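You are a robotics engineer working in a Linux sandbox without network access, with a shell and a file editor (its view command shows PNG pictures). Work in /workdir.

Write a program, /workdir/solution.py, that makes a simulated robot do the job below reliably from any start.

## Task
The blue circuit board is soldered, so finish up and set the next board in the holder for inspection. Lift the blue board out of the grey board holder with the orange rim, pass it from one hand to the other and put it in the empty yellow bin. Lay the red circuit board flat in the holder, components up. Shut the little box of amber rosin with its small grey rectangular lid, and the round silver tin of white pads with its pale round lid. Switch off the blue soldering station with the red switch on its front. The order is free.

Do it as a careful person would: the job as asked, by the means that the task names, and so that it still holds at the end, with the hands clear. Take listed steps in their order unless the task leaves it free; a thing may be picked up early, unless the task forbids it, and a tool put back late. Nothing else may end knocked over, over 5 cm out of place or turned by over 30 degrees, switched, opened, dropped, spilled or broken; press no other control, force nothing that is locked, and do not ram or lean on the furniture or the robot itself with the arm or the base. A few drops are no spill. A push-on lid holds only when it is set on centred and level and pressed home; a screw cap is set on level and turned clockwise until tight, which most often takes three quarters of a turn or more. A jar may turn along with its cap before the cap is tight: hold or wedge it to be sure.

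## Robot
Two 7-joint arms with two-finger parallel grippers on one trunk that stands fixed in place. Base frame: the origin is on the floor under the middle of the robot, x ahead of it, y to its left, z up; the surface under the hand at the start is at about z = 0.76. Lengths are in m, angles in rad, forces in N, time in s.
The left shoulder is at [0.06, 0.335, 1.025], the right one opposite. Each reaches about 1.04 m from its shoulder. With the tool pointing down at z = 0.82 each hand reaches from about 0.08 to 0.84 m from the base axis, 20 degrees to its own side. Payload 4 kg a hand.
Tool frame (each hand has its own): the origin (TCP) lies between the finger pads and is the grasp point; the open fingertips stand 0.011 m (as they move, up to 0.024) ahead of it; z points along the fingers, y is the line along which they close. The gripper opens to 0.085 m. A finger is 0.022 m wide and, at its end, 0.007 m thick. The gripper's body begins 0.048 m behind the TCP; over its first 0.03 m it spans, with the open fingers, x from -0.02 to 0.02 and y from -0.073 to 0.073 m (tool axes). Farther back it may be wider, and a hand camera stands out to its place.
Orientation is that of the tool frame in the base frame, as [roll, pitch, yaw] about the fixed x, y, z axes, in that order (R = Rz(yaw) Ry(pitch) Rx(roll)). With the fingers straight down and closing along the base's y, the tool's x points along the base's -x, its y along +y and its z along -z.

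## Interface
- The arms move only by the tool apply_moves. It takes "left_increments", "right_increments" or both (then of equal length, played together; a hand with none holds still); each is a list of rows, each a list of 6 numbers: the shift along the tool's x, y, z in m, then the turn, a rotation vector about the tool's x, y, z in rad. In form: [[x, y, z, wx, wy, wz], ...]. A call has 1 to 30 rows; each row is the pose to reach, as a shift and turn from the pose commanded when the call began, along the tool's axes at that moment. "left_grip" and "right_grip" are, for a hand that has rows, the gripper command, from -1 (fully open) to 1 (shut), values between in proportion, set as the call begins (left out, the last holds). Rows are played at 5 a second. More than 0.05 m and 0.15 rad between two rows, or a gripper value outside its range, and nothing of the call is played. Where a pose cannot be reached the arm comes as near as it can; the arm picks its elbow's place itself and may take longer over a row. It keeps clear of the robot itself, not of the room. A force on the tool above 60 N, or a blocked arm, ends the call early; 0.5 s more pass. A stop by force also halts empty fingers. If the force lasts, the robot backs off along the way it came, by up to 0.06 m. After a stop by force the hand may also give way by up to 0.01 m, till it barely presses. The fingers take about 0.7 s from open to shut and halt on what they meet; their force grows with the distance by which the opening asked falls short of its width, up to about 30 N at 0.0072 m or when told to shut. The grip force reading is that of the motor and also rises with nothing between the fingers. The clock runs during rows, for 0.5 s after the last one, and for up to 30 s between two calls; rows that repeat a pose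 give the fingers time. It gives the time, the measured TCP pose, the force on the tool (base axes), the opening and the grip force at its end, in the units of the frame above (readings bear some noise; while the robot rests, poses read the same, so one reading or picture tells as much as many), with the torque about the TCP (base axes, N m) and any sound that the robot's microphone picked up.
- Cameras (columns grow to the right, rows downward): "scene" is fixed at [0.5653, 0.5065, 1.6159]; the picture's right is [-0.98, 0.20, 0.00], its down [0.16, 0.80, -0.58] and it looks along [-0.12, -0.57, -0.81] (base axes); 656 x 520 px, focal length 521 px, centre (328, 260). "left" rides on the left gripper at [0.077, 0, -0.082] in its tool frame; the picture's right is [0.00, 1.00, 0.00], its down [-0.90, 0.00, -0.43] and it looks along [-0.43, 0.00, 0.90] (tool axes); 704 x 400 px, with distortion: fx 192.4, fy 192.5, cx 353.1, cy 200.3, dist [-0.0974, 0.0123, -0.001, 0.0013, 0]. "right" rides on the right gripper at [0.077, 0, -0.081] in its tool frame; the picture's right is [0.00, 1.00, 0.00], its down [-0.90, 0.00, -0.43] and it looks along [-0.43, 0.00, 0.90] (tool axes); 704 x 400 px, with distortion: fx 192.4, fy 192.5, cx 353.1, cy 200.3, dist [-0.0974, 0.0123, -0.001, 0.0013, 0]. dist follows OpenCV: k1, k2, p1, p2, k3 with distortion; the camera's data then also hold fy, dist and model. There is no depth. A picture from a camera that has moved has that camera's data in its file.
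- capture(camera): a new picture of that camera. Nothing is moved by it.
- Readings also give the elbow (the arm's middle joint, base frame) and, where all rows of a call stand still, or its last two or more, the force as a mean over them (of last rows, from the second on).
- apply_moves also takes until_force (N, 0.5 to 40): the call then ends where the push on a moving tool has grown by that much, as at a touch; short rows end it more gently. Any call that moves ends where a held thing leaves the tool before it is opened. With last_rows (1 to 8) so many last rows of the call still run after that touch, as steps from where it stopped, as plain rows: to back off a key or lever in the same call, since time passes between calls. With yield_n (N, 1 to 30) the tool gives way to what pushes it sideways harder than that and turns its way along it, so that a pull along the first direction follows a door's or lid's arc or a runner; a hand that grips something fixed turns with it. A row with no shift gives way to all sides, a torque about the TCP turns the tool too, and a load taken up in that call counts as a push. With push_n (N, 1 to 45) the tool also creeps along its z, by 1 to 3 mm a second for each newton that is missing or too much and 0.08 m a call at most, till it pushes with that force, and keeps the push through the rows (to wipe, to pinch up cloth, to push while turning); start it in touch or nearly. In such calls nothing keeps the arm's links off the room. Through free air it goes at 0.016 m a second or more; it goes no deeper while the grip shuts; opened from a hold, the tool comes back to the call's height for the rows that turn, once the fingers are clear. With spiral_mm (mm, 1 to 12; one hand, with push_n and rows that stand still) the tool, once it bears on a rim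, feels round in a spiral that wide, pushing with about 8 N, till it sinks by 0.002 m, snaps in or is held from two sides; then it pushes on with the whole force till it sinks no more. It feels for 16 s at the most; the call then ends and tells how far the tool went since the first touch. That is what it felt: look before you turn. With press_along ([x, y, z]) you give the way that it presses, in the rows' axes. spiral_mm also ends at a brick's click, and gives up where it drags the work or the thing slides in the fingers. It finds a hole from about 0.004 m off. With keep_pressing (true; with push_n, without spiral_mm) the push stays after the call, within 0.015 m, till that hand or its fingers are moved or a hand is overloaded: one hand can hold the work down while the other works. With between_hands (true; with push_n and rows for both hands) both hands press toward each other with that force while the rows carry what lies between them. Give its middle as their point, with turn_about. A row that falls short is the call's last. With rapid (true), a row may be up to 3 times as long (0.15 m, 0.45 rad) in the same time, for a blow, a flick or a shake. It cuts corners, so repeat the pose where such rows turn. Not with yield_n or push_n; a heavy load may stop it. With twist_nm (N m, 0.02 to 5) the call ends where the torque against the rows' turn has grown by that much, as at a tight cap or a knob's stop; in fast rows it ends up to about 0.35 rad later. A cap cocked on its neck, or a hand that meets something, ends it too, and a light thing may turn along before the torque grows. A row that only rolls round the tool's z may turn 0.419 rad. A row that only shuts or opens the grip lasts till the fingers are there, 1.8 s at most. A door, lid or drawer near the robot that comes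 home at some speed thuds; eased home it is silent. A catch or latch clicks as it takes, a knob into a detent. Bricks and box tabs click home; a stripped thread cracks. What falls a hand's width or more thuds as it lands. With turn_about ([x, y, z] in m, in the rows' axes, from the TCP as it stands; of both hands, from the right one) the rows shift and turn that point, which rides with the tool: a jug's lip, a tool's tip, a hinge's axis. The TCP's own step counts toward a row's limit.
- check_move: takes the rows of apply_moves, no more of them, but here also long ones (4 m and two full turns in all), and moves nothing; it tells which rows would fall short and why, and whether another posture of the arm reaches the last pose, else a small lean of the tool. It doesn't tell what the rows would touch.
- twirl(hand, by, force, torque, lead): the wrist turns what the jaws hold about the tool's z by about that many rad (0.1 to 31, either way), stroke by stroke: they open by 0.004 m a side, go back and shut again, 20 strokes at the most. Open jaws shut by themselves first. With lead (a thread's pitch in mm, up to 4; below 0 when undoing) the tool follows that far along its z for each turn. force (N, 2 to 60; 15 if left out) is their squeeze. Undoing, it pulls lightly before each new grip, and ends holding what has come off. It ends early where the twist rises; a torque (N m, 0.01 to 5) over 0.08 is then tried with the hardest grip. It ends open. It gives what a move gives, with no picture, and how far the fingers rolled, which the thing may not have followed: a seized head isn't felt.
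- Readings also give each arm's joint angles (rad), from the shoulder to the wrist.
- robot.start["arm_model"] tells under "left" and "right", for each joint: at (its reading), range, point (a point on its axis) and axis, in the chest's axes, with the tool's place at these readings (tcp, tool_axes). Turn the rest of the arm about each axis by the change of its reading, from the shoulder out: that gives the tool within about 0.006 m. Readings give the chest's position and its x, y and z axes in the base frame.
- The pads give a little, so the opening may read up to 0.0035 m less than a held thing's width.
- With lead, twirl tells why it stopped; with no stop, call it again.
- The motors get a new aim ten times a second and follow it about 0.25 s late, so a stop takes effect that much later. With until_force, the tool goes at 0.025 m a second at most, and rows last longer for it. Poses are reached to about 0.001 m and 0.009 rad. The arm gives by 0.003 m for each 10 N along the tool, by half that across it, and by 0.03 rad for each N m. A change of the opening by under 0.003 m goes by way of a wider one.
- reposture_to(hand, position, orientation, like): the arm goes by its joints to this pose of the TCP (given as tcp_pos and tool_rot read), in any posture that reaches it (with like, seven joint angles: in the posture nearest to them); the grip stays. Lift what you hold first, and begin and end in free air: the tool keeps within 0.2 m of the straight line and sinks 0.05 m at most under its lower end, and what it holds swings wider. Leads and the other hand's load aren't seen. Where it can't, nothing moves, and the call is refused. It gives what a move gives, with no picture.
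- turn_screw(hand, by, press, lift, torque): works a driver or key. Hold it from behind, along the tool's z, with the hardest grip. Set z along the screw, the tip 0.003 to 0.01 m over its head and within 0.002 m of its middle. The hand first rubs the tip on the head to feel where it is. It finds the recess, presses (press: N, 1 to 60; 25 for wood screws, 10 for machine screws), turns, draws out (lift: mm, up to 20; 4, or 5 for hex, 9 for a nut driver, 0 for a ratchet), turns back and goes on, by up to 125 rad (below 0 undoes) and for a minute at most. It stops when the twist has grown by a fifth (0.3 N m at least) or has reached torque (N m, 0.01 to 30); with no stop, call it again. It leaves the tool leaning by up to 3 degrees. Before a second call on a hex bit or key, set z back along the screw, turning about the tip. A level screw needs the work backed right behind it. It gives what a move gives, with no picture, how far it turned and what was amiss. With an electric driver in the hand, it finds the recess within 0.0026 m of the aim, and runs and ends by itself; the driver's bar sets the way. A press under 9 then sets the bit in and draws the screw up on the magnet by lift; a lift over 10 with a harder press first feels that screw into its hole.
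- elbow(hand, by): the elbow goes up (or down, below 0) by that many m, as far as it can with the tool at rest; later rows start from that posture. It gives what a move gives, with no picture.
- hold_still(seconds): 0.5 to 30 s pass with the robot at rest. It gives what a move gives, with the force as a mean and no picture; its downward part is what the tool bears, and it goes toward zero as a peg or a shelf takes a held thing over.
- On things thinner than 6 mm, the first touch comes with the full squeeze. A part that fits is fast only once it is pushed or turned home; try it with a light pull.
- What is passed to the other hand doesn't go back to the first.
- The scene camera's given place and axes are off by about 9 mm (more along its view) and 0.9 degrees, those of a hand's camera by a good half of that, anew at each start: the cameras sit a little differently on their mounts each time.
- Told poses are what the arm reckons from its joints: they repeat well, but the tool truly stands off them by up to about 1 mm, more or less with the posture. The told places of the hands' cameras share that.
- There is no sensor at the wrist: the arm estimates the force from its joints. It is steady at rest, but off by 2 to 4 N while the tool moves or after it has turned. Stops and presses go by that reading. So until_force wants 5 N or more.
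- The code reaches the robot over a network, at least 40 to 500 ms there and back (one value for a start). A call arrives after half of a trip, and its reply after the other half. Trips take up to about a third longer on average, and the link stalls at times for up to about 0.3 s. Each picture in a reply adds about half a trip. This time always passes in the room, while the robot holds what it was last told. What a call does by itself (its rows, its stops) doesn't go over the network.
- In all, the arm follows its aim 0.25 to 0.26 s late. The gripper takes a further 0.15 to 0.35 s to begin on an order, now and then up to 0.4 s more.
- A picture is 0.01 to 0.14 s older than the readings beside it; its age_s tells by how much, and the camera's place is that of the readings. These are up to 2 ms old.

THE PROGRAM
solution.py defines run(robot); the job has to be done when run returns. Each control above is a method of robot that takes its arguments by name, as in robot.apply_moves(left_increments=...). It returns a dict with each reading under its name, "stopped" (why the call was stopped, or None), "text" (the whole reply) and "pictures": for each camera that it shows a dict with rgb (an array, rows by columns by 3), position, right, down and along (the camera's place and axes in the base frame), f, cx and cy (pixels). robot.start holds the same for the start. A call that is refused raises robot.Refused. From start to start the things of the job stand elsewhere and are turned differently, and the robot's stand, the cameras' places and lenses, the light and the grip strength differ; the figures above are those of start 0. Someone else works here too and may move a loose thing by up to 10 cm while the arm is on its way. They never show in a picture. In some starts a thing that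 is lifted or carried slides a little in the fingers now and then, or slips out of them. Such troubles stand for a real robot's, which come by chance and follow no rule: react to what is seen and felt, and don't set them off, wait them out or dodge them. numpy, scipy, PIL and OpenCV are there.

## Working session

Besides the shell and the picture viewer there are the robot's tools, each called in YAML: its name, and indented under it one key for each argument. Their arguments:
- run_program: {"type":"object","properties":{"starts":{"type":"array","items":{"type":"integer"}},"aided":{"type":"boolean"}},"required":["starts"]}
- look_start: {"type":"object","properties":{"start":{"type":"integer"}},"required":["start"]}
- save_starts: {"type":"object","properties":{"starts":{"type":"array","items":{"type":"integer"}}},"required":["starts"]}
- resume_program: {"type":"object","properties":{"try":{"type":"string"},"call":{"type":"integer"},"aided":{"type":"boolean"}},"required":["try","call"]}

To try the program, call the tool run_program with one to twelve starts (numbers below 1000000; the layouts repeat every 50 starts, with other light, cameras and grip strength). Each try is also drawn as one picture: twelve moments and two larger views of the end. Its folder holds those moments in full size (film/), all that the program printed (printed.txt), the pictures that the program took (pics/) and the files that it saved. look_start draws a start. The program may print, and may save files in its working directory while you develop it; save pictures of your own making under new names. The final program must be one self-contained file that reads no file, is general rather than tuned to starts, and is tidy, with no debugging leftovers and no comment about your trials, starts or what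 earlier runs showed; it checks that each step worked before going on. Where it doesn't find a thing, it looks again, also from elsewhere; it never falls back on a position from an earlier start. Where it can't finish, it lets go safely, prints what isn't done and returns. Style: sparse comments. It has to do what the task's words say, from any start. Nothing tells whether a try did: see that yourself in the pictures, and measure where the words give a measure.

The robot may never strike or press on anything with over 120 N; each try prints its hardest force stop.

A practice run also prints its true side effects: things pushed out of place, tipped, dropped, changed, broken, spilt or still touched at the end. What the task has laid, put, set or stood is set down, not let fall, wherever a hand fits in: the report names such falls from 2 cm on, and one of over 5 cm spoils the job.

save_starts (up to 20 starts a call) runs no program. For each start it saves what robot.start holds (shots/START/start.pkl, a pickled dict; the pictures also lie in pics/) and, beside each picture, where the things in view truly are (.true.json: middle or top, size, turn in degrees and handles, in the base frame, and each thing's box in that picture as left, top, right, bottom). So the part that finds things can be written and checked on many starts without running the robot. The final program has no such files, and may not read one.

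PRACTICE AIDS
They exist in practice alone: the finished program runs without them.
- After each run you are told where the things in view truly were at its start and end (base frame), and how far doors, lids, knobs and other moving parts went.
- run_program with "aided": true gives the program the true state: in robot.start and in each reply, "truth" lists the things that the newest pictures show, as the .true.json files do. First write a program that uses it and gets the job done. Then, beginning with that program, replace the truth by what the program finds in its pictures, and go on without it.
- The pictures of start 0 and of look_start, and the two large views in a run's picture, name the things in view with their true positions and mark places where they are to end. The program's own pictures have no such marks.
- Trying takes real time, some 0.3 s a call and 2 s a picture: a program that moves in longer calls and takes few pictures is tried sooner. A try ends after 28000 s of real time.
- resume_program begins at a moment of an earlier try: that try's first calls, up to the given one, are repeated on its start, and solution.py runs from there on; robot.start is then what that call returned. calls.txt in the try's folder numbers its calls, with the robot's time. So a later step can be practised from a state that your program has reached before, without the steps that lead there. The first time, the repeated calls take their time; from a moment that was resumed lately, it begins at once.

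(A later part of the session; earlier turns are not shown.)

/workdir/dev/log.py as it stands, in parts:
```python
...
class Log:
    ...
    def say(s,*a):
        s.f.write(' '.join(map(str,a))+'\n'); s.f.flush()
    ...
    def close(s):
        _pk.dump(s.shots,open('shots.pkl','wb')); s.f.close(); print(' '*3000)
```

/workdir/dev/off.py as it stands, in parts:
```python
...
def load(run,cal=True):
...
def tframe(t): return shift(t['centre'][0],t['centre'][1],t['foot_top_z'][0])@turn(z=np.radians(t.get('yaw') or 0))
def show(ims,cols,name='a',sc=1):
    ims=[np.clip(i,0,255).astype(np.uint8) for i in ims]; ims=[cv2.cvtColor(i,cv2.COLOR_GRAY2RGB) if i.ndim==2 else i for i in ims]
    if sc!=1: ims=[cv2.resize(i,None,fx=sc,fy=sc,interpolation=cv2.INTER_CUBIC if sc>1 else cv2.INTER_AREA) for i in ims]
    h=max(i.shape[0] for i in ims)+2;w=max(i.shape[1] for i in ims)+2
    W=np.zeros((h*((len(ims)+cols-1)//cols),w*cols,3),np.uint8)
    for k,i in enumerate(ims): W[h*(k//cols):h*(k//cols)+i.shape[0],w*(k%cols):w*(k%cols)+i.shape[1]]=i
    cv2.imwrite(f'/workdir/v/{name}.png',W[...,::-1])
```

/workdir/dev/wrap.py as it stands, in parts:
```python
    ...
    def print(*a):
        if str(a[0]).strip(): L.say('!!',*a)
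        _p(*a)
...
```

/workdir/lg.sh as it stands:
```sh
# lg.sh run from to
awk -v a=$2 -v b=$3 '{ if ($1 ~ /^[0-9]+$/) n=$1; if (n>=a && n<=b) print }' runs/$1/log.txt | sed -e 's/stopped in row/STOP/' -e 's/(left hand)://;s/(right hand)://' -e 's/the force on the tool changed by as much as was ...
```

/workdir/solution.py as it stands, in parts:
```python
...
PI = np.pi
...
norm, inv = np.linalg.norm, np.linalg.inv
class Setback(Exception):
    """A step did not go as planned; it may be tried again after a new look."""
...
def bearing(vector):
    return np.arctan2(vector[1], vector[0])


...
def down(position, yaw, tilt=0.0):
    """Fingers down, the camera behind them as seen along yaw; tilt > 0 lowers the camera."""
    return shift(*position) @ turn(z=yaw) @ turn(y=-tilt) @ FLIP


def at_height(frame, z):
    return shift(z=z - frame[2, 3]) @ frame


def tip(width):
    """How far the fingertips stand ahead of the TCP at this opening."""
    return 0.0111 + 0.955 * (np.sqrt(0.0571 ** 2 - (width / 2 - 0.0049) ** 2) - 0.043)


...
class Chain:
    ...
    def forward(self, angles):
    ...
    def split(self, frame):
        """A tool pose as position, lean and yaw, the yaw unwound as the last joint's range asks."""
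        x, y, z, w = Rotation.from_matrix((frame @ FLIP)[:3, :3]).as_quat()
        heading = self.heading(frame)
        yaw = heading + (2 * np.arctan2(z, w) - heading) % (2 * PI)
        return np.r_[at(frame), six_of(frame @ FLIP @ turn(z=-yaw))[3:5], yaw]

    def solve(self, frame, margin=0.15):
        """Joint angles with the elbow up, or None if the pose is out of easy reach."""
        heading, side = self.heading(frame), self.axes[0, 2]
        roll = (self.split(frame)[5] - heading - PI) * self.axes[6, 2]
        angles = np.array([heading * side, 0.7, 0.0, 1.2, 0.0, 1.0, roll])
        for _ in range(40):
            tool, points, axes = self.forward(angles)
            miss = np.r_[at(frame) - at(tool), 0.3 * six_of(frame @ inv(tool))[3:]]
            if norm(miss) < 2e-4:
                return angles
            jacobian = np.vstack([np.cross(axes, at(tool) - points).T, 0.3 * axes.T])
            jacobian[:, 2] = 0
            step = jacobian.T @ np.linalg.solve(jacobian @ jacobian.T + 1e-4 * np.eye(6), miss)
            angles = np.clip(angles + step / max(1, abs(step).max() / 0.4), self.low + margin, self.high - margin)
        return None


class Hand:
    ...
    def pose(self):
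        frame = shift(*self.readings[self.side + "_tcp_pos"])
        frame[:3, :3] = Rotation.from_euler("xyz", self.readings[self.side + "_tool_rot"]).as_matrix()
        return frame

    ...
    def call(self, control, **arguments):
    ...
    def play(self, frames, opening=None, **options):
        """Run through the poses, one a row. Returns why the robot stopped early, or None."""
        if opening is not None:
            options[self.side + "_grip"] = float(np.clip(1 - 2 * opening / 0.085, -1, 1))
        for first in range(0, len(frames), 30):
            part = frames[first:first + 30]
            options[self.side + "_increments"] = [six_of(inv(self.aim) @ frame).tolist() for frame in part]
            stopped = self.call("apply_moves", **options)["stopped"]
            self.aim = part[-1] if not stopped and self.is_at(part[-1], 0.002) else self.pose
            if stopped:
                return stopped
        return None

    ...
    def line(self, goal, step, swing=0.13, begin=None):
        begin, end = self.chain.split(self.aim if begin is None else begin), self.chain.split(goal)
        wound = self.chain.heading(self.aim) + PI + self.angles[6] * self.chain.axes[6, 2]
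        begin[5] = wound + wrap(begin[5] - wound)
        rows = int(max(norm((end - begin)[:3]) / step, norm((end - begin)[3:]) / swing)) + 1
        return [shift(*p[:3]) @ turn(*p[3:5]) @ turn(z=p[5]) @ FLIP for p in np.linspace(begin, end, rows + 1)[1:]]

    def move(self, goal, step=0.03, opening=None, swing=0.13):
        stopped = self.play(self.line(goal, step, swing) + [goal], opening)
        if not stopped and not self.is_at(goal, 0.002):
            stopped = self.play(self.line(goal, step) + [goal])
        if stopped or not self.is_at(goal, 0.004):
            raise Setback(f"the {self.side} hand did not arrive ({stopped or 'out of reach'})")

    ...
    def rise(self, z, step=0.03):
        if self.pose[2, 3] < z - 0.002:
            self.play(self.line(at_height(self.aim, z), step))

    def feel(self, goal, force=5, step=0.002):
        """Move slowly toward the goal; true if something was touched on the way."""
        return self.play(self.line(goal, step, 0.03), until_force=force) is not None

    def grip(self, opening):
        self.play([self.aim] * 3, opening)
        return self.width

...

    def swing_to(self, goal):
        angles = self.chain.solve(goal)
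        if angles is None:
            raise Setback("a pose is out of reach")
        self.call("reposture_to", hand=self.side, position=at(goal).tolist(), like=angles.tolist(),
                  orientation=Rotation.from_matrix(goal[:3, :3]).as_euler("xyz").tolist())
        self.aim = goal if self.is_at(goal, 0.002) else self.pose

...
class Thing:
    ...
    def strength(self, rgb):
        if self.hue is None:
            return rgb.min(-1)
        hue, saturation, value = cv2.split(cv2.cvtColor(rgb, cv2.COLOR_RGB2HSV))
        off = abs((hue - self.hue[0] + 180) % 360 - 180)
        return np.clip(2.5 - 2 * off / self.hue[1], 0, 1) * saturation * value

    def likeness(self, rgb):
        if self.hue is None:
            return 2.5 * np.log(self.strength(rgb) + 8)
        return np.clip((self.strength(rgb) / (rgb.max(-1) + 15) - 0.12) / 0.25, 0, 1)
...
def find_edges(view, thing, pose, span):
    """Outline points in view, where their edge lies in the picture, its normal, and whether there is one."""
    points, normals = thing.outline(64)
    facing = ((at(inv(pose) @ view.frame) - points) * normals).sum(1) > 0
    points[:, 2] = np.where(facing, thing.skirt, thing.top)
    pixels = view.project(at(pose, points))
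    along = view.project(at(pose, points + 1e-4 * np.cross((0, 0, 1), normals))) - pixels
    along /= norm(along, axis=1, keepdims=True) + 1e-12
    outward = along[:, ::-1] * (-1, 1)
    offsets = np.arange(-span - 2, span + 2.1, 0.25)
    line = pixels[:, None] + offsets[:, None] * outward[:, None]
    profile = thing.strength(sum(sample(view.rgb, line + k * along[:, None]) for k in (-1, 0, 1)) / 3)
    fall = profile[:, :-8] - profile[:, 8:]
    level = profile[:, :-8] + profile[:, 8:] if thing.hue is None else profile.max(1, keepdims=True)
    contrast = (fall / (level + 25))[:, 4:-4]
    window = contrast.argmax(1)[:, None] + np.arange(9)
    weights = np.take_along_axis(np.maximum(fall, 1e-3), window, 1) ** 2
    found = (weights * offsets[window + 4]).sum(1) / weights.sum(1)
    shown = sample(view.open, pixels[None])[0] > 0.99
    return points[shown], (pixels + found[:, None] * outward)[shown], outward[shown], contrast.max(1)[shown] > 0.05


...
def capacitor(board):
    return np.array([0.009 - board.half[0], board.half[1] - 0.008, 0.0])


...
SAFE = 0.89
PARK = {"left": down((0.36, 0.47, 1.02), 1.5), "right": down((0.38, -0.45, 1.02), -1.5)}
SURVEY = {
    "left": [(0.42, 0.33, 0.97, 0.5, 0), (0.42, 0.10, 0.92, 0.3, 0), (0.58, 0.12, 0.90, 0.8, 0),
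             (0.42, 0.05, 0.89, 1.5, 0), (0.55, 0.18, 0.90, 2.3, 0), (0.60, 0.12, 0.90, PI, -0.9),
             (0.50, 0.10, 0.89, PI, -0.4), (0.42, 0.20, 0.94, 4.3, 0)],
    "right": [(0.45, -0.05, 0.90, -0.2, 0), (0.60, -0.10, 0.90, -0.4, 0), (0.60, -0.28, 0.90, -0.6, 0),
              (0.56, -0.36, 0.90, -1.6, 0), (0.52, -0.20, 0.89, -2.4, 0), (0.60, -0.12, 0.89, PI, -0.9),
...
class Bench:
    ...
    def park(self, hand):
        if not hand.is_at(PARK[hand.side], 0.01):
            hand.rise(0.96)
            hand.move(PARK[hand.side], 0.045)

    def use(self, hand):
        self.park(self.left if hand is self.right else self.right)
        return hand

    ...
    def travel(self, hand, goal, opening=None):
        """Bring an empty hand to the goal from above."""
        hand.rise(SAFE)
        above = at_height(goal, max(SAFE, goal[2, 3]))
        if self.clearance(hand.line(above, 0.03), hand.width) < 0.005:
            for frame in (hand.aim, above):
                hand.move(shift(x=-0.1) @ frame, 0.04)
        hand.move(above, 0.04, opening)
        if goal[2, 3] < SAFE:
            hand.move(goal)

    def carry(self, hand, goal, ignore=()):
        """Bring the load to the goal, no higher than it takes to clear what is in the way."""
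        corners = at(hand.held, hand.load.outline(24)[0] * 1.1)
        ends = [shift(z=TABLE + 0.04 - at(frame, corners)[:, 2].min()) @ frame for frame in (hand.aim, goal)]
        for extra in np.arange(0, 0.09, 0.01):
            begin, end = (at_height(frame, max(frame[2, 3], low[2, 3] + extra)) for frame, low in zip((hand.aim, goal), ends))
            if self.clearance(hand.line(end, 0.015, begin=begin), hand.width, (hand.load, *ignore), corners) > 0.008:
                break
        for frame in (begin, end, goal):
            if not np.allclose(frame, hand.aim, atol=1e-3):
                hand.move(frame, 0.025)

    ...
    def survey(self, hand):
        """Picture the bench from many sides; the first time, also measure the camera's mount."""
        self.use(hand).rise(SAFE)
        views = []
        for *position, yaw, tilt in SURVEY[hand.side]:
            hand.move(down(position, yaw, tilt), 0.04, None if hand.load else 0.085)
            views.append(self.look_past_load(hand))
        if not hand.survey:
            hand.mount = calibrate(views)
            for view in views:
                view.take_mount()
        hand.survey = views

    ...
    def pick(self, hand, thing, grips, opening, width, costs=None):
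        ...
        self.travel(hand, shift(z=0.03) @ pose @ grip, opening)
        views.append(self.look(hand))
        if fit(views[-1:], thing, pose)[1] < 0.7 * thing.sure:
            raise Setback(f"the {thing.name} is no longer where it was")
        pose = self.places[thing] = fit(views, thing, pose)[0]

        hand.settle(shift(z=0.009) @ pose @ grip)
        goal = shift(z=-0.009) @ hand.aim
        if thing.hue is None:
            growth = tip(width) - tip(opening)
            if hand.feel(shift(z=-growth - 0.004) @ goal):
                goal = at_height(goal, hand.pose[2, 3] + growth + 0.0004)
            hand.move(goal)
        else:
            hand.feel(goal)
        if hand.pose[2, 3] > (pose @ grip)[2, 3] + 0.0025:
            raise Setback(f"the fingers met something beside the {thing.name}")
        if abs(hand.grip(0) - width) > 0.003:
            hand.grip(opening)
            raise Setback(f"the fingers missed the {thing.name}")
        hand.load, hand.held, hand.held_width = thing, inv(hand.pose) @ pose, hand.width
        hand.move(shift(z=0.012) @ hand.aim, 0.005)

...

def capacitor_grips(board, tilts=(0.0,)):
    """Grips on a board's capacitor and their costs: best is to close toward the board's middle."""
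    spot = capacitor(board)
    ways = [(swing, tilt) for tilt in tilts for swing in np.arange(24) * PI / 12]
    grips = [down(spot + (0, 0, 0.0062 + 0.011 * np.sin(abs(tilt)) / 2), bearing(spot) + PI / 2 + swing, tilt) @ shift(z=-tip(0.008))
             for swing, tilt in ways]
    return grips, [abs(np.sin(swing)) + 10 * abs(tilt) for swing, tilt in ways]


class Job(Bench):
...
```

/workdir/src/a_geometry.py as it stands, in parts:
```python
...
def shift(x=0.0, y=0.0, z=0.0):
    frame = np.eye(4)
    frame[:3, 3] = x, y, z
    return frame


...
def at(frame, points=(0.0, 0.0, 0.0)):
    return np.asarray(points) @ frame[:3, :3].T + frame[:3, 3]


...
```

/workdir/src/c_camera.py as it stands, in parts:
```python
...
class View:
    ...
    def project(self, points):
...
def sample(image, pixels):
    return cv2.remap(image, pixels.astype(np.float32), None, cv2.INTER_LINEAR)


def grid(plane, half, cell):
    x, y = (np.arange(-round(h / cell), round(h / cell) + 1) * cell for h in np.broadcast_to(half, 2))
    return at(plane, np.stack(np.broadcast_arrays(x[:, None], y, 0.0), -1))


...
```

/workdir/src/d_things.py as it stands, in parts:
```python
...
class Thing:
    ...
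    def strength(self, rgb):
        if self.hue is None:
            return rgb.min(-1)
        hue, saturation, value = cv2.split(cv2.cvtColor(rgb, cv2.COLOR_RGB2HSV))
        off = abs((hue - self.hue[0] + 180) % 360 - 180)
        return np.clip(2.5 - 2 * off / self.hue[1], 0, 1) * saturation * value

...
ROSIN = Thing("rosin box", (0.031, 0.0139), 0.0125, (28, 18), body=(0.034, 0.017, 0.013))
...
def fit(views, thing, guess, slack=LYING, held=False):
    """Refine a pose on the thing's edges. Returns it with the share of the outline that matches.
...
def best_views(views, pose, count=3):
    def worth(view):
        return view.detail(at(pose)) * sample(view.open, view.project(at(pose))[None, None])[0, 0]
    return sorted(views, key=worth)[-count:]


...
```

```bash
cd /workdir && sh lg.sh 012_start19 132 172 230 | grep -v PIC
```

```text
132 213s l grip<pass_blue_board<bin_blue_board 422.3 -62.2 810.8 | 3.14 -0.98 -1.54 F 0.4 2.6 -3.0 w 46.5 q 2.8 -1.2 2.1 2.1 0.3 -0.1 1.2
133 215s r grip<let_go<pass_blue_board<bin_blue_board 406.0 -119.0 837.0 | 3.14 -0.00 -0.47 F -1.3 1.6 2.3 w 19.5 q 1.1 0.6 0.7 2.0 -0.6 0.8 -0.5
134 216s r let_go<pass_blue_board<bin_blue_board 405.9 -119.3 866.9 | 3.14 -0.00 -0.47 F -0.1 0.7 1.9 w 19.5 q 1.1 0.5 0.8 1.9 -0.5 0.9 -0.5
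135 218s r move<pass_blue_board<bin_blue_board 408.1 -199.9 898.6 | -3.14 -0.00 -0.47 F -0.3 2.2 -0.1 w 19.5 q 1.0 0.4 0.8 2.0 -0.4 0.9 -0.4
136 219s r rise<park<use<bin_blue_board 408.6 -199.9 959.9 | -3.14 -0.00 -0.47 F -1.0 2.4 1.0 w 19.5 q 1.1 0.3 0.9 1.9 -0.3 1.1 -0.5
137 224s r move<park<use<bin_blue_board 382.7 -450.7 1019.7 | 3.14 -0.00 1.65 F -0.3 0.4 -0.3 w 19.5 q 0.3 0.1 0.8 1.8 -0.1 1.2 2.1
138 225s r move<park<use<bin_blue_board 380.5 -449.6 1020.4 | 3.14 0.01 1.64 F -0.2 -0.2 0.8 w 19.5 q 0.3 0.1 0.8 1.8 -0.1 1.2 2.1
139 226s l move<carry<bin_blue_board 422.3 -62.0 867.7 | 3.14 -0.98 -1.54 F 2.2 -0.1 -1.1 w 46.5 q 2.8 -1.1 2.0 2.1 0.2 -0.0 1.1
140 233s l move<carry<bin_blue_board 344.8 272.1 900.6 | -3.01 -0.31 2.08 F 1.9 -0.7 -1.0 w 46.0 q 2.9 -0.5 2.5 2.0 0.4 1.2 -2.8
141 234s l move<carry<bin_blue_board 339.4 294.0 903.0 | -3.13 -0.40 2.34 F 2.2 -2.5 -0.3 w 46.0 q 2.9 -0.5 2.5 2.0 0.4 1.2 -3.0
142 236s l move<carry<bin_blue_board 339.4 293.7 871.9 | -3.13 -0.40 2.34 F 1.9 -0.7 0.0 w 46.0 q 3.0 -0.5 2.6 2.0 0.5 1.1 -3.1
  ## slid [-0.4 -3.5  0. ] [-2.2 -0.6  3.9]
  ## held blue board 324.8 308.8 846.5 yaw -46.0 tilt 35.0 ERR 1.6 0.1 -3.0 yaw -1.0 truetilt 35 shares [0.42, 0.43, 0.72, 0.43, 0.4, 0.49, 0.44, 0.36]
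  ## fit:confirm yellow bin 324.5 310.6 758.9 yaw 43.9 tilt 0.0 ERR 0.5 -0.4 -1.1 yaw -0.1 truetilt 0 shares [1.0]
144 238s l move<carry<bin_blue_board 341.0 295.1 872.8 | -3.12 -0.50 2.34 F 0.3 -0.2 1.1 w 46.0 q 3.1 -0.6 2.6 1.9 0.5 1.2 -3.1
145 239s l feel<bin_blue_board 340.9 295.0 868.6 | -3.12 -0.50 2.34 F 0.6 -0.4 -1.7 w 46.0 q 3.1 -0.6 2.6 1.9 0.5 1.2 -3.1 left hand out of reach, approached as far as the arm can: row 2 (row 2: joint 1, 7 at its end (1 is at the 
146 241s l feel<bin_blue_board 341.8 296.8 855.9 | -3.11 -0.51 2.33 F 1.8 -1.2 -0.2 w 46.0 q 3.1 -0.6 2.6 1.9 0.5 1.2 -3.1 left hand out of reach, approached as far as the arm can: row 8 (row 8: joint 1, 7 at its end (1 is at the 
147 243s l feel<bin_blue_board 342.1 298.0 845.4 | -3.10 -0.50 2.33 F -1.9 0.0 0.5 w 46.0 q 3.1 -0.6 2.6 2.0 0.5 1.2 -3.1 left hand out of reach, approached as far as the arm can: row 1 (row 1: joint 1, 7 at its end (1 is at the s
!! put the blue board in the bin: the blue board was not brought to the bin's floor
148 244s l move<carry<bin_blue_board 341.9 298.0 864.0 | -3.10 -0.50 2.33 F -3.3 0.2 -0.8 w 46.0 q 3.0 -0.6 2.6 1.9 0.5 1.2 -3.0
149 245s l move<carry<bin_blue_board 342.1 295.5 872.3 | -3.12 -0.50 2.33 F -2.6 0.3 -0.7 w 46.0 q 3.1 -0.6 2.6 1.9 0.5 1.2 -3.1
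150 246s l move<carry<bin_blue_board 342.0 295.5 872.2 | -3.12 -0.50 2.33 F -2.7 0.6 -0.8 w 46.0 q 3.1 -0.6 2.6 1.9 0.5 1.2 -3.1 left hand out of reach, approached as far as the arm can: row 1 (row 1: joint 1, 7 at its end (1 is a
151 247s l move<carry<bin_blue_board 341.2 295.2 873.2 | -3.12 -0.51 2.34 F -1.7 0.5 -1.5 w 46.0 q 3.1 -0.6 2.6 1.9 0.5 1.2 -3.1
  ## slid [ 0.1  1.6 -0.4] [-2.1 -0.7  2.9]
  ## held blue board 324.4 311.1 846.6 yaw -45.4 tilt 27.5 ERR 0.6 -1.0 -5.5 yaw -0.4 truetilt 29 shares [0.72, 0.74, 0.9, 0.64, 0.53, 0.78, 0.8, 0.73]
  ## fit:confirm yellow bin 324.6 310.7 758.7 yaw 43.8 tilt 0.0 ERR 0.6 -0.3 -1.3 yaw -0.2 truetilt 0 shares [1.0]
153 249s l move<carry<bin_blue_board 341.1 295.4 874.3 | -3.12 -0.51 2.33 F -1.4 1.0 -2.3 w 46.0 q 3.1 -0.6 2.6 1.9 0.5 1.2 -3.1
154 251s l feel<bin_blue_board 341.6 297.5 859.9 | -3.11 -0.51 2.32 F -0.2 -0.1 1.8 w 46.0 q 3.1 -0.6 2.6 1.9 0.5 1.2 -3.1 left hand out of reach, approached as far as the arm can: row 4 (row 4: joint 1, 7 at its end (1 is at the 
155 253s l feel<bin_blue_board 342.9 298.6 851.3 | -3.10 -0.51 2.32 F -1.1 -0.6 -0.7 w 46.0 q 3.1 -0.6 2.6 1.9 0.5 1.2 -3.1 left hand out of reach, approached as far as the arm can: row 6 (row 6: joint 1, 7 at its end (1 is at the
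156 feel<bin_blue_board REFUSED row 1 steps farther than a row can; nothing moved
!! put the blue board in the bin: apply_moves was refused: row 1 steps farther than a row can; nothing moved
157 254s l move<carry<bin_blue_board 342.8 299.3 866.4 | -3.10 -0.51 2.32 F 0.7 0.2 -0.1 w 46.0 q 3.0 -0.6 2.6 1.9 0.5 1.2 -3.0
158 255s l move<carry<bin_blue_board 342.3 296.0 870.5 | -3.12 -0.52 2.33 F 1.3 0.4 0.4 w 46.0 q 3.1 -0.6 2.6 1.9 0.5 1.3 -3.1 left hand out of reach, approached as far as the arm can: row 1 (row 1: joint 1, 7 at its end (1 is at 
159 256s l move<carry<bin_blue_board 342.1 296.1 874.7 | -3.12 -0.52 2.33 F 0.5 1.7 0.1 w 46.0 q 3.1 -0.6 2.6 1.9 0.5 1.3 -3.1
160 257s l move<carry<bin_blue_board 342.0 296.1 874.5 | -3.12 -0.52 2.33 F 0.7 1.3 0.3 w 46.0 q 3.1 -0.6 2.6 1.9 0.5 1.3 -3.1 left hand out of reach, approached as far as the arm can: row 1 (row 1: joint 1, 7 at its end (1 is at 
161 258s l move<carry<bin_blue_board 342.0 296.1 874.3 | -3.12 -0.53 2.33 F 0.1 1.7 -0.2 w 46.0 q 3.1 -0.6 2.6 1.9 0.5 1.3 -3.1
  ## slid [-0.1  0.7 -0.3] [0. 0. 0.]
  ## held blue board 324.8 312.7 848.3 yaw -45.8 tilt 25.2 ERR 0.2 -0.6 -5.7 yaw -0.8 truetilt 27 shares [0.9, 0.74, 0.86, 0.8, 0.68, 0.74, 0.88, 0.8]
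  ## fit:confirm yellow bin 324.4 310.7 758.8 yaw 43.8 tilt 0.0 ERR 0.4 -0.3 -1.2 yaw -0.2 truetilt 0 shares [1.0]
163 261s l move<carry<bin_blue_board 341.5 294.8 873.2 | -3.12 -0.52 2.32 F 0.8 1.7 -0.5 w 46.0 q 3.1 -0.6 2.6 1.9 0.5 1.3 -3.1
164 262s l feel<bin_blue_board 341.8 297.1 864.7 | -3.11 -0.52 2.31 F 0.9 -0.5 -1.1 w 46.0 q 3.0 -0.6 2.6 1.9 0.5 1.2 -3.1 left hand out of reach, approached as far as the arm can: row 3 (row 3: joint 1, 7 at its end (1 is at the 
165 264s l feel<bin_blue_board 342.5 298.1 853.8 | -3.10 -0.51 2.31 F 0.4 -0.2 -0.7 w 46.0 q 3.1 -0.6 2.6 1.9 0.5 1.2 -3.1 left hand out of reach, approached as far as the arm can: row 7 (row 7: joint 1, 7 at its end (1 is at the 
166 feel<bin_blue_board REFUSED row 1 steps farther than a row can; nothing moved
!! put the blue board in the bin: apply_moves was refused: row 1 steps farther than a row can; nothing moved
167 266s l move<carry<bin_blue_board 342.1 297.4 865.5 | -3.10 -0.51 2.31 F -1.8 -1.1 0.0 w 46.0 q 3.0 -0.6 2.6 1.9 0.5 1.2 -3.0
168 267s l move<carry<bin_blue_board 342.2 294.8 873.8 | -3.12 -0.52 2.32 F -0.7 -1.6 1.7 w 46.0 q 3.1 -0.6 2.6 1.9 0.5 1.3 -3.1
  ## slid [-0.3  0.2 -0.3] [ 0.1 -0.2  0.3]
  ## held blue board 325.1 311.3 847.3 yaw -46.3 tilt 25.8 ERR 0.4 -1.0 -5.8 yaw -0.3 truetilt 28 shares [0.92, 0.74, 0.9, 0.86, 0.7, 0.78, 0.94, 0.82]
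  ## fit:confirm yellow bin 324.6 310.7 758.7 yaw 43.9 tilt 0.0 ERR 0.6 -0.3 -1.3 yaw -0.1 truetilt 0 shares [1.0]
170 269s l move<carry<bin_blue_board 342.1 294.8 873.7 | -3.12 -0.52 2.32 F -0.6 -1.4 2.0 w 46.0 q 3.1 -0.6 2.6 1.9 0.5 1.3 -3.1
171 270s l feel<bin_blue_board 342.5 296.0 859.7 | -3.11 -0.51 2.31 F -0.1 1.4 -1.5 w 46.0 q 3.1 -0.6 2.6 1.9 0.5 1.2 -3.1 left hand out of reach, approached as far as the arm can: row 4 (row 4: joint 1, 7 at its end (1 is at the 
172 273s l feel<bin_blue_board 342.6 297.4 847.0 | -3.10 -0.51 2.31 F 0.4 -1.3 0.4 w 46.0 q 3.0 -0.7 2.6 1.9 0.5 1.2 -3.1 left hand out of reach, approached as far as the arm can: row 8 (row 8: joint 1, 7 at its end (1 is at the s
!! put the blue board in the bin: the blue board was not brought to the bin's floor
!! NOT DONE: put the blue board in the bin
```

```bash
cd /workdir && sh lg.sh 012_start19 86 118 170 | grep -v PIC | grep -v inspect; sh lg.sh 012_start4 94 98 170
```

```text
86 141s r move<settle<pick<pass_blue_board 541.2 199.1 814.4 | -3.14 0.15 2.67 F 0.4 -0.4 -0.1 w 17.5 q 0.9 1.2 -0.0 0.5 0.2 1.4 1.7
87 143s r settle<pick<pass_blue_board<bin_blue_board 541.9 199.6 814.0 | -3.14 0.15 2.67 F -1.4 -0.3 2.1 w 17.5 q 0.9 1.2 -0.0 0.5 0.2 1.4 1.7
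88 145s r feel<pick<pass_blue_board<bin_blue_board 541.9 199.9 805.3 | -3.14 0.15 2.67 F 0.7 0.3 -2.8 w 18.0 q 0.9 1.2 -0.0 0.5 0.2 1.4 1.7
89 146s r grip<pick<pass_blue_board<bin_blue_board 541.9 199.9 805.4 | 3.14 0.15 2.67 F 0.3 0.7 -2.7 w 8.0 q 0.9 1.2 -0.0 0.5 0.2 1.4 1.7
90 148s r move<pick<pass_blue_board<bin_blue_board 542.0 199.7 817.4 | 3.14 0.15 2.67 F 3.5 0.7 -4.0 w 8.0 q 0.9 1.2 -0.0 0.5 0.2 1.4 1.7
91 149s r move<carry<pass_blue_board<bin_blue_board 542.1 200.0 831.6 | 3.14 0.15 2.67 F 0.4 1.6 -1.8 w 8.0 q 0.9 1.2 -0.0 0.5 0.2 1.4 1.7
92 151s r move<carry<pass_blue_board<bin_blue_board 509.1 118.8 832.2 | 3.09 0.05 1.87 F 2.0 2.3 -4.1 w 0.0 q 0.9 0.9 0.1 1.0 -0.0 1.1 1.1 STOP 8  the held thing left the
!! put the blue board in the bin: the right hand did not arrive (STOP 8  the held thing left the tool; the commanded pose is now the measured one)
  ## rec blue board 511.2 150.1 780.6 yaw -109.5 tilt 1.0 ERR -0.8 -1.9 1.1 yaw -0.5 truetilt 1 shares [0.43, 0.34, 0.54, 0.51, 0.53, 0.77, 0.45]
  ## rec blue board 510.7 150.3 780.5 yaw -109.3 tilt 1.4 ERR -1.2 -1.6 1.0 yaw -0.3 truetilt 1 shares [0.47, 0.37, 0.46, 0.48, 0.59, 0.82, 0.52]
102 165s r move<travel<pick<pass_blue_board 533.1 174.3 889.6 | -3.12 0.02 2.33 F 2.3 2.1 -1.2 w 18.0 q 0.8 1.1 0.0 0.4 -0.0 1.6 1.5
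103 166s r move<travel<pick<pass_blue_board 533.1 174.5 839.8 | -3.12 0.02 2.33 F -0.4 0.3 -3.5 w 18.0 q 0.8 1.2 0.1 0.5 -0.0 1.5 1.5
104 167s r move<travel<pick<pass_blue_board 534.6 173.0 841.3 | -3.12 0.01 2.33 F 1.9 1.5 -5.0 w 18.0 q 0.8 1.2 0.1 0.6 -0.0 1.5 1.5
  ## fit:pick blue board 511.1 150.6 780.6 yaw -109.4 tilt 1.4 ERR -0.9 -1.3 1.1 yaw -0.4 truetilt 1 shares [0.76]
  ## fit:pick blue board 510.9 150.4 780.7 yaw -109.4 tilt 1.4 ERR -1.1 -1.4 1.2 yaw -0.4 truetilt 1 shares [0.8]
106 169s r move<settle<pick<pass_blue_board 534.7 173.1 820.5 | -3.12 0.01 2.33 F 3.5 1.2 -1.3 w 18.0 q 0.8 1.2 0.1 0.6 -0.0 1.4 1.5
107 171s r feel<pick<pass_blue_board<bin_blue_board 534.7 173.2 810.9 | -3.12 0.01 2.33 F -0.1 0.8 1.2 w 18.0 q 0.8 1.2 0.1 0.6 -0.0 1.4 1.5
108 173s r grip<pick<pass_blue_board<bin_blue_board 534.9 173.1 811.5 | -3.12 0.01 2.33 F -0.4 1.3 0.3 w 8.0 q 0.8 1.2 0.1 0.6 -0.0 1.4 1.5
109 174s r move<pick<pass_blue_board<bin_blue_board 535.6 173.6 823.5 | -3.13 0.01 2.33 F -0.9 -0.5 -3.3 w 8.0 q 0.8 1.2 0.1 0.6 -0.0 1.4 1.5
110 175s r move<carry<pass_blue_board<bin_blue_board 535.0 173.1 832.6 | -3.13 0.01 2.33 F 1.0 1.6 -1.4 w 0.0 q 0.8 1.2 0.1 0.6 -0.0 1.4 1.5
111 176s r move<carry<pass_blue_board<bin_blue_board 533.6 170.7 831.5 | -3.12 0.01 2.30 F -2.2 -0.8 -1.6 w 0.0 q 0.8 1.2 0.1 0.6 -0.0 1.4 1.5 STOP 2  the held thing left
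!! put the blue board in the bin: the right hand did not arrive (STOP 2  the held thing left the tool; the commanded pose is now the measured one)
  ## rec blue board 513.9 152.6 780.5 yaw -114.2 tilt 2.3 ERR 0.1 -1.3 1.0 yaw -1.2 truetilt 1 shares [0.46, 0.27, 0.45, 0.62, 0.79, 0.37]
117 186s r move<travel<pick<pass_blue_board 540.5 174.2 890.6 | -3.10 0.00 2.25 F -1.2 1.2 -0.8 w 17.5 q 0.8 1.2 0.1 0.3 -0.1 1.7 1.4
118 188s r move<travel<pick<pass_blue_board 540.4 173.8 840.9 | -3.10 0.00 2.25 F -1.7 0.8 -1.3 w 17.5 q 0.8 1.2 0.1 0.4 -0.1 1.5 1.5
94 149s r feel<pick<pass_blue_board<bin_blue_board 593.9 100.9 804.7 | -3.14 0.00 2.67 F -1.0 1.5 -1.9 w 17.6 q 0.6 1.2 -0.2 0.7 0.2 1.3 1.9
95 150s r grip<pick<pass_blue_board<bin_blue_board 593.9 100.9 804.9 | -3.14 0.00 2.67 F -0.8 1.5 -2.0 w 7.9 q 0.6 1.2 -0.2 0.7 0.2 1.3 1.9
96 152s r move<pick<pass_blue_board<bin_blue_board 594.2 100.3 816.9 | -3.14 0.00 2.67 F -1.2 2.0 -4.3 w 7.9 q 0.6 1.1 -0.2 0.7 0.2 1.3 1.9
97 153s r move<carry<pass_blue_board<bin_blue_board 593.5 101.0 831.2 | -3.14 0.00 2.67 F -2.5 1.6 -2.8 w 7.9 q 0.6 1.1 -0.2 0.7 0.2 1.4 1.9
98 155s r move<carry<pass_blue_board<bin_blue_board 555.0 52.0 831.3 | 3.14 0.00 2.00 F -0.8 3.9 -3.2 w 0.0 q 0.6 0.9 -0.1 1.1 0.1 1.1 1.3 STOP 7  the held thing left the
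!! put the blue board in the bin: the right hand did not arrive (STOP 7  the held thing left the tool; the commanded pose is now the measured one)
```

```bash
cd /workdir && cat > dev/t6.py <<'E'
exec(open('/workdir/dev/off.py').read())
V=load('runs/012_start1'); T=V[-1].s['truth']; P=tframe(T['rosin box'])
S=V[:16]; ims=[]
for v in best_views(S,P,6)[::-1]:
    x,y=v.project(at(P,(0,0,.01))).astype(int); c=v.rgb[max(0,y-35):y+35,x-35:x+35]
    print(v.n,v.cam,fit([v],ROSIN,P)[1], sample(v.rgb,v.project(at(P,[(0,0,.012),(.008,0,.012),(-.008,0,.012)]))[None]).round())
    ims.append(c*1.5); ims.append(ROSIN.strength(np.ascontiguousarray(c))*3)
show(ims,6,'a',2.5)
E
python3 dev/t6.py
```

```text
11 right 1.0 [[[160.  99.  35.]
  [165. 104.  42.]
  [149.  89.  28.]]]
17 right 0.453125 [[[230. 241. 253.]
  [230. 242. 250.]
  [229. 241. 251.]]]
5 right 0.40625 [[[233. 247. 255.]
  [207. 185. 165.]
  [232. 246. 257.]]]
7 right 1.0 [[[148.  88.  25.]
  [147.  88.  26.]
  [153.  91.  25.]]]
27 left 1.0 [[[203. 131.  62.]
  [207. 135.  67.]
  [211. 138.  63.]]]
15 right 1.0 [[[170. 103.  29.]
  [172. 106.  32.]
  [172. 104.  27.]]]
```

View /workdir/v/a.png

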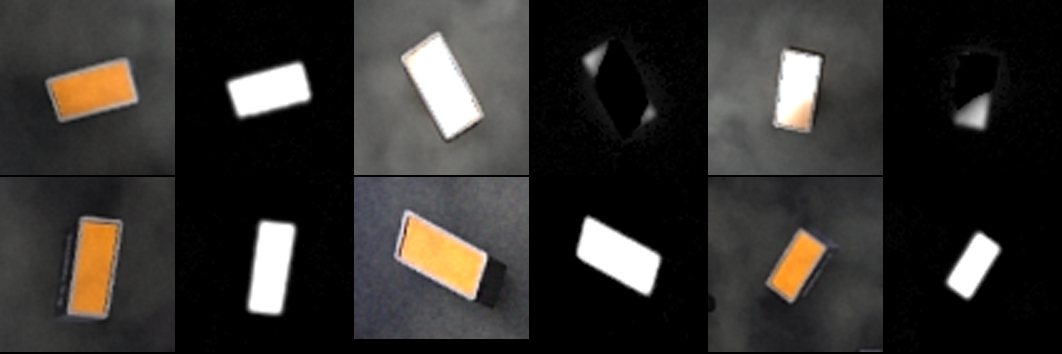

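```bash
cd /workdir && cat > dev/t6.py <<'E'
exec(open('/workdir/dev/off.py').read())
ims=[]
for r in ('012_start8','012_start2'):
  V=load('runs/'+r)
  for v in V:
    if v.who.startswith('look<pick<pass') or v.who.startswith('look<pick<lean') or (v.who.startswith('look<pass') and v.cam=='left'):
        n='blue power board' if 'pass' in v.who else 'salvaged circuit board'
        P=tframe(v.s['truth'][n])
        ims.append(sample(v.rgb,v.project(grid(P@shift(z=.0016),(.045,.032),.0002)))*1.6)
show(ims,3,'a')
E
python3 dev/t6.py
```

```text
(no output)
```

View /workdir/v/a.png

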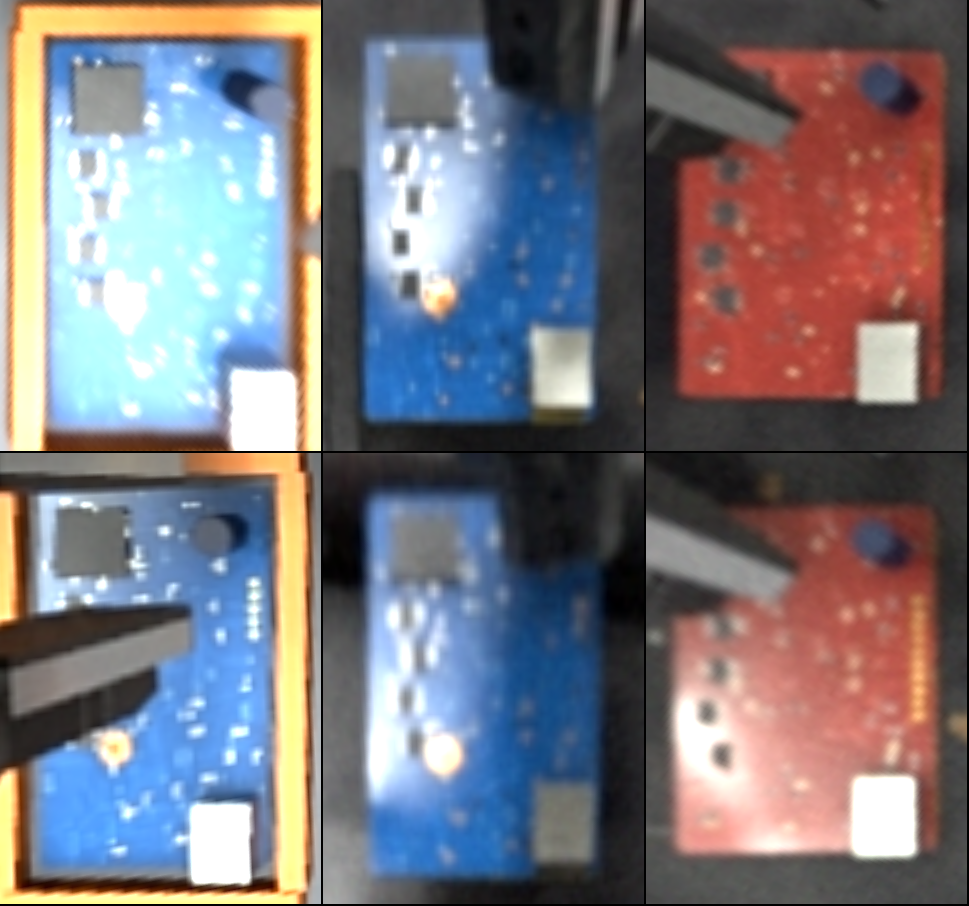

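```bash
cd /workdir && cat > ed.py <<'E'
import glob
def rep(a,b,count=1):
    hits=[f for f in sorted(glob.glob('/workdir/src/*.py')) if a in open(f).read()]
    assert len(hits)==1,(hits,a)
    s=open(hits[0]).read(); assert count==0 or s.count(a)==count,(s.count(a),a)
    open(hits[0],'w').write(s.replace(a,b))
def fn(name,new):
    """replace the def (method or function) called name"""
    import re
    for f in sorted(glob.glob('/workdir/src/*.py')):
        L=open(f).read().split('\n')
        for i,l in enumerate(L):
            m=re.match(r'( *)def '+name+r'\(',l)
            if m:
                ind=len(m[1]); j=i+1
                while j<len(L) and (not L[j].strip() or len(L[j])-len(L[j].lstrip())>ind): j+=1
                while not L[j-1].strip(): j-=1
                L[i:j]=new.strip('\n').split('\n') if new else []
                if not new: del L[i]
                open(f,'w').write('\n'.join(L)); return
    raise KeyError(name)
E
python3 - <<'E'
from ed import *
rep('''        """Joint angles with the elbow up, or None if the pose is out of easy reach."""''','''        """Joint angles with the elbow up and the forearm untwisted, or None if the pose is out of easy reach."""''')
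rep("jacobian[:, 2] = 0","jacobian[:, 4] = 0")
fn('swing_to','''
    def reposture(self, goal, stray):
        """Go by the joints to the usual posture, unless the tool would stray too far from the line."""
        angles = self.chain.solve(goal)
        if angles is None or norm(at(self.chain.forward((angles + self.angles) / 2)[0] - (goal + self.pose) / 2)) > stray:
            return False
        try:
            stopped = self.call("reposture_to", hand=self.side, position=at(goal).tolist(), like=angles.tolist(),
                                orientation=Rotation.from_matrix(goal[:3, :3]).as_euler("xyz").tolist())["stopped"]
        except Setback:
            return False
        self.aim = self.pose if stopped else goal
        if stopped:
            raise Setback(f"the {self.side} hand was stopped: {stopped}")
        return True

    def swing(self, goal):
        """A long move through free air, in stretches that keep the posture from drifting."""
        for frame in self.line(goal, 0.13, 0.45):
            if not self.reposture(frame, 0.02):
                self.move(frame)
''')
rep('''            if stopped:
                return stopped
        return None''','''            if stopped or self.aim is not part[-1]:
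                return stopped
        return None''')
rep("""            hand.move(PARK[hand.side], 0.045)""","""            hand.swing(PARK[hand.side])
            hand.reposture(PARK[hand.side], 0.2)""")
rep("""        hand.move(above, 0.04, opening)
        if goal[2, 3] < SAFE:
            hand.move(goal)""","""        hand.swing(above)
        hand.move(goal, opening=opening)""")
rep("""        for frame in (begin, end, goal):
            if not np.allclose(frame, hand.aim, atol=1e-3):
                hand.move(frame, 0.025)""","""        hand.move(begin)
        hand.swing(end)
        hand.move(goal)""")
rep("""            hand.move(down(position, yaw, tilt), 0.04, None if hand.load else 0.085)
""","""            hand.swing(down(position, yaw, tilt))
""")
rep("""        self.use(hand).rise(SAFE)
""","""        self.use(hand).rise(SAFE)
        if not hand.load:
            hand.grip(0.085)
""")
rep("""        return np.clip(2.5 - 2 * off / self.hue[1], 0, 1) * saturation * value
""","""        return np.clip(2.5 - 2 * off / self.hue[1], 0, 1) * saturation * value

    def strength_in_glare(self, rgb):
        return self.strength(rgb) + (0 if self.hue is None else np.maximum(rgb.min(-1) - 140, 0))
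""")
rep("profile = thing.strength(","profile = thing.strength_in_glare(")
fn('capacitor_grips','''
def capacitor_grips(board, tilts=(0.0,)):
    """Grips on a board's capacitor and their costs: best is to close toward the board's middle."""
    spot = capacitor(board)
    ways = [(swing, tilt) for tilt in tilts for swing in np.arange(24) * PI / 12]
    grips = [down(spot + (0, 0, 0.004 + 0.005 * abs(tilt)), bearing(spot) + PI / 2 + swing, tilt)
             @ shift(-0.006 * np.sign(tilt), 0, -tip(0.008)) for swing, tilt in ways]
    return grips, [abs(np.sin(swing)) + 10 * abs(tilt) for swing, tilt in ways]
''')
rep("""        if thing.hue is None:
            growth = tip(width) - tip(opening)
            if hand.feel(shift(z=-growth - 0.004) @ goal):
                goal = at_height(goal, hand.pose[2, 3] + growth + 0.0004)
            hand.move(goal)
        else:
            hand.feel(goal)
""","""        growth = tip(width) - tip(opening)
        if hand.feel(shift(z=-growth - (0.004 if thing.hue is None else 0.001)) @ goal):
            goal = at_height(goal, hand.pose[2, 3] + growth + 0.0004)
        hand.move(goal)
""")
E
cat > dev/e20.py <<'E'
def run(robot):
    L=Log(robot); B=Bench(L)
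    try:
        L.say(robot.start['left_joint angles'],robot.start['right_joint angles'])
        B.park(B.right); h=B.left
        for *p,y,t in SURVEY['left']:
            h.swing(down(p,y,t)); h.play([h.aim]); L.say('  aim',p)
        for f in (down((.42,-.06,.87),1.57,-.95),down((.28,.33,.9),-1.57,-.45),down((.28,.33,.9),0.5,-.45),down((.28,.33,.9),1.57,-.45),down((.27,.17,.89),3)):
            h.swing(f); L.say('---')
        B.park(h)
    except Exception: L.say(_tb.format_exc())
    L.close()
E
cat src/[a-z]_*.py dev/log.py dev/e20.py > solution.py
```

```text
(no output)
```

run_program:
  starts: [33]
  aided: true

```text
start 33: the program ran to its end; ended at 120 s after 69 calls; force stops 0; side effects: none; picture: runs/013_start33/film.png
truly, at the start (base frame, m): blue power board middle [0.63, 0.17, 0.779], turned -90.0 degrees; yellow parts bin middle [0.382, 0.279, 0.79], turned -93.0 degrees; salvaged circuit board middle [0.393, 0.021, 0.765], turned 172.0 degrees; board holder bed top [0.63, 0.17, 0.774], turned -90.0 degrees; rosin box middle [0.68, -0.232, 0.766], turned 62.0 degrees; alcohol pad tin middle [0.413, 0.105, 0.771], turned 83.0 degrees; soldering station switch middle [0.793, 0.184, 0.803], turned to 12.0 degrees (shut -12.0, open 12.0); alcohol tin lid middle [0.37, 0.17, 0.761], turned -90.0 degrees; rechargeable cell middle [0.628, 0.381, 0.767], turned -113.0 degrees; dust brush middle [0.574, 0.108, 0.765], turned 90.0 degrees; board holder middle [0.63, 0.17, 0.77], turned -90.0 degrees; iron cord middle [0.67, 0.295, 0.771]; rechargeable cell middle [0.616, 0.414, 0.767], turned -82.0 degrees; battery lock slider middle [0.359, -0.131, 0.791], slid to 0.0 (shut 0.0, open 0.003); laptop fan wheel middle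 [0.399, -0.154, 0.785], turned to 0.0 degrees (shut 0.0, open 360.0); soldering iron middle [0.756, 0.34, 0.803], turned -90.0 degrees
truly, at the end (base frame, m): blue power board middle [0.63, 0.17, 0.779], turned -90.0 degrees; yellow parts bin middle [0.382, 0.279, 0.79], turned -93.0 degrees; salvaged circuit board middle [0.393, 0.021, 0.765], turned 172.0 degrees; board holder bed top [0.63, 0.17, 0.774], turned -90.0 degrees; rosin box middle [0.68, -0.232, 0.766], turned 62.0 degrees; alcohol pad tin middle [0.413, 0.105, 0.771], turned 83.0 degrees; soldering station switch middle [0.793, 0.184, 0.803], turned to 12.0 degrees (shut -12.0, open 12.0); solder reel middle [0.5, 0.563, 0.793], turned -90.0 degrees; memory module middle [0.404, -0.291, 0.786], turned -96.0 degrees; memory module middle [0.394, -0.29, 0.782], turned -96.0 degrees; laptop middle [0.433, -0.284, 0.78], turned -96.0 degrees; pad enter key middle [0.382, 0.65, 0.777], slid to -0.0 (shut 0.0, open 0.003); pad plus key middle [0.42, 0.65, 0.778], slid to -0.0 (shut 0.0, open 0.003); laptop lid middle [0.434, -0.284, 0.764], turned to -0.0 degrees (shut 0.0, open 130.0); pad minus key middle [0.449, 0.65, 0.778], slid to -0.0 (shut 0.0, open 0.003); pad full stop key middle [0.373, 0.669, 0.776], slid to -0.0 (shut 0.0, open 0.003)
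truly, parts that move: soldering station switch turns from -12 (shut) to 12 (open) degrees: 12 at the start, 12 to 12 on the way, 12 at the end; battery lock slider slides from 0 (shut) to 3 (open) mm: 0 at the start, 0 to 0 on the way, 0 at the end; laptop fan wheel turns from 0 (shut) to 360 (open) degrees: 0 at the start, 0 to 0 on the way, 0 at the end; laptop lid turns from 0 (shut) to 130 (open) degrees: -0 at the start, -0 to -0 on the way, -0 at the end; mouse main button slides from 0 (shut) to 1 (open) mm: -0 at the start, -0 to -0 on the way, -0 at the end; iron heat dial turns from -120 (shut) to 120 (open) degrees: -120 at the start, -120 to -120 on the way, -120 at the end; pad enter key slides from 0 (shut) to 3 (open) mm: -0 at the start, -0 to -0 on the way, -0 at the end; pad plus key slides from 0 (shut) to 3 (open) mm: -0 at the start, -0 to -0 on the way, -0 at the end
```

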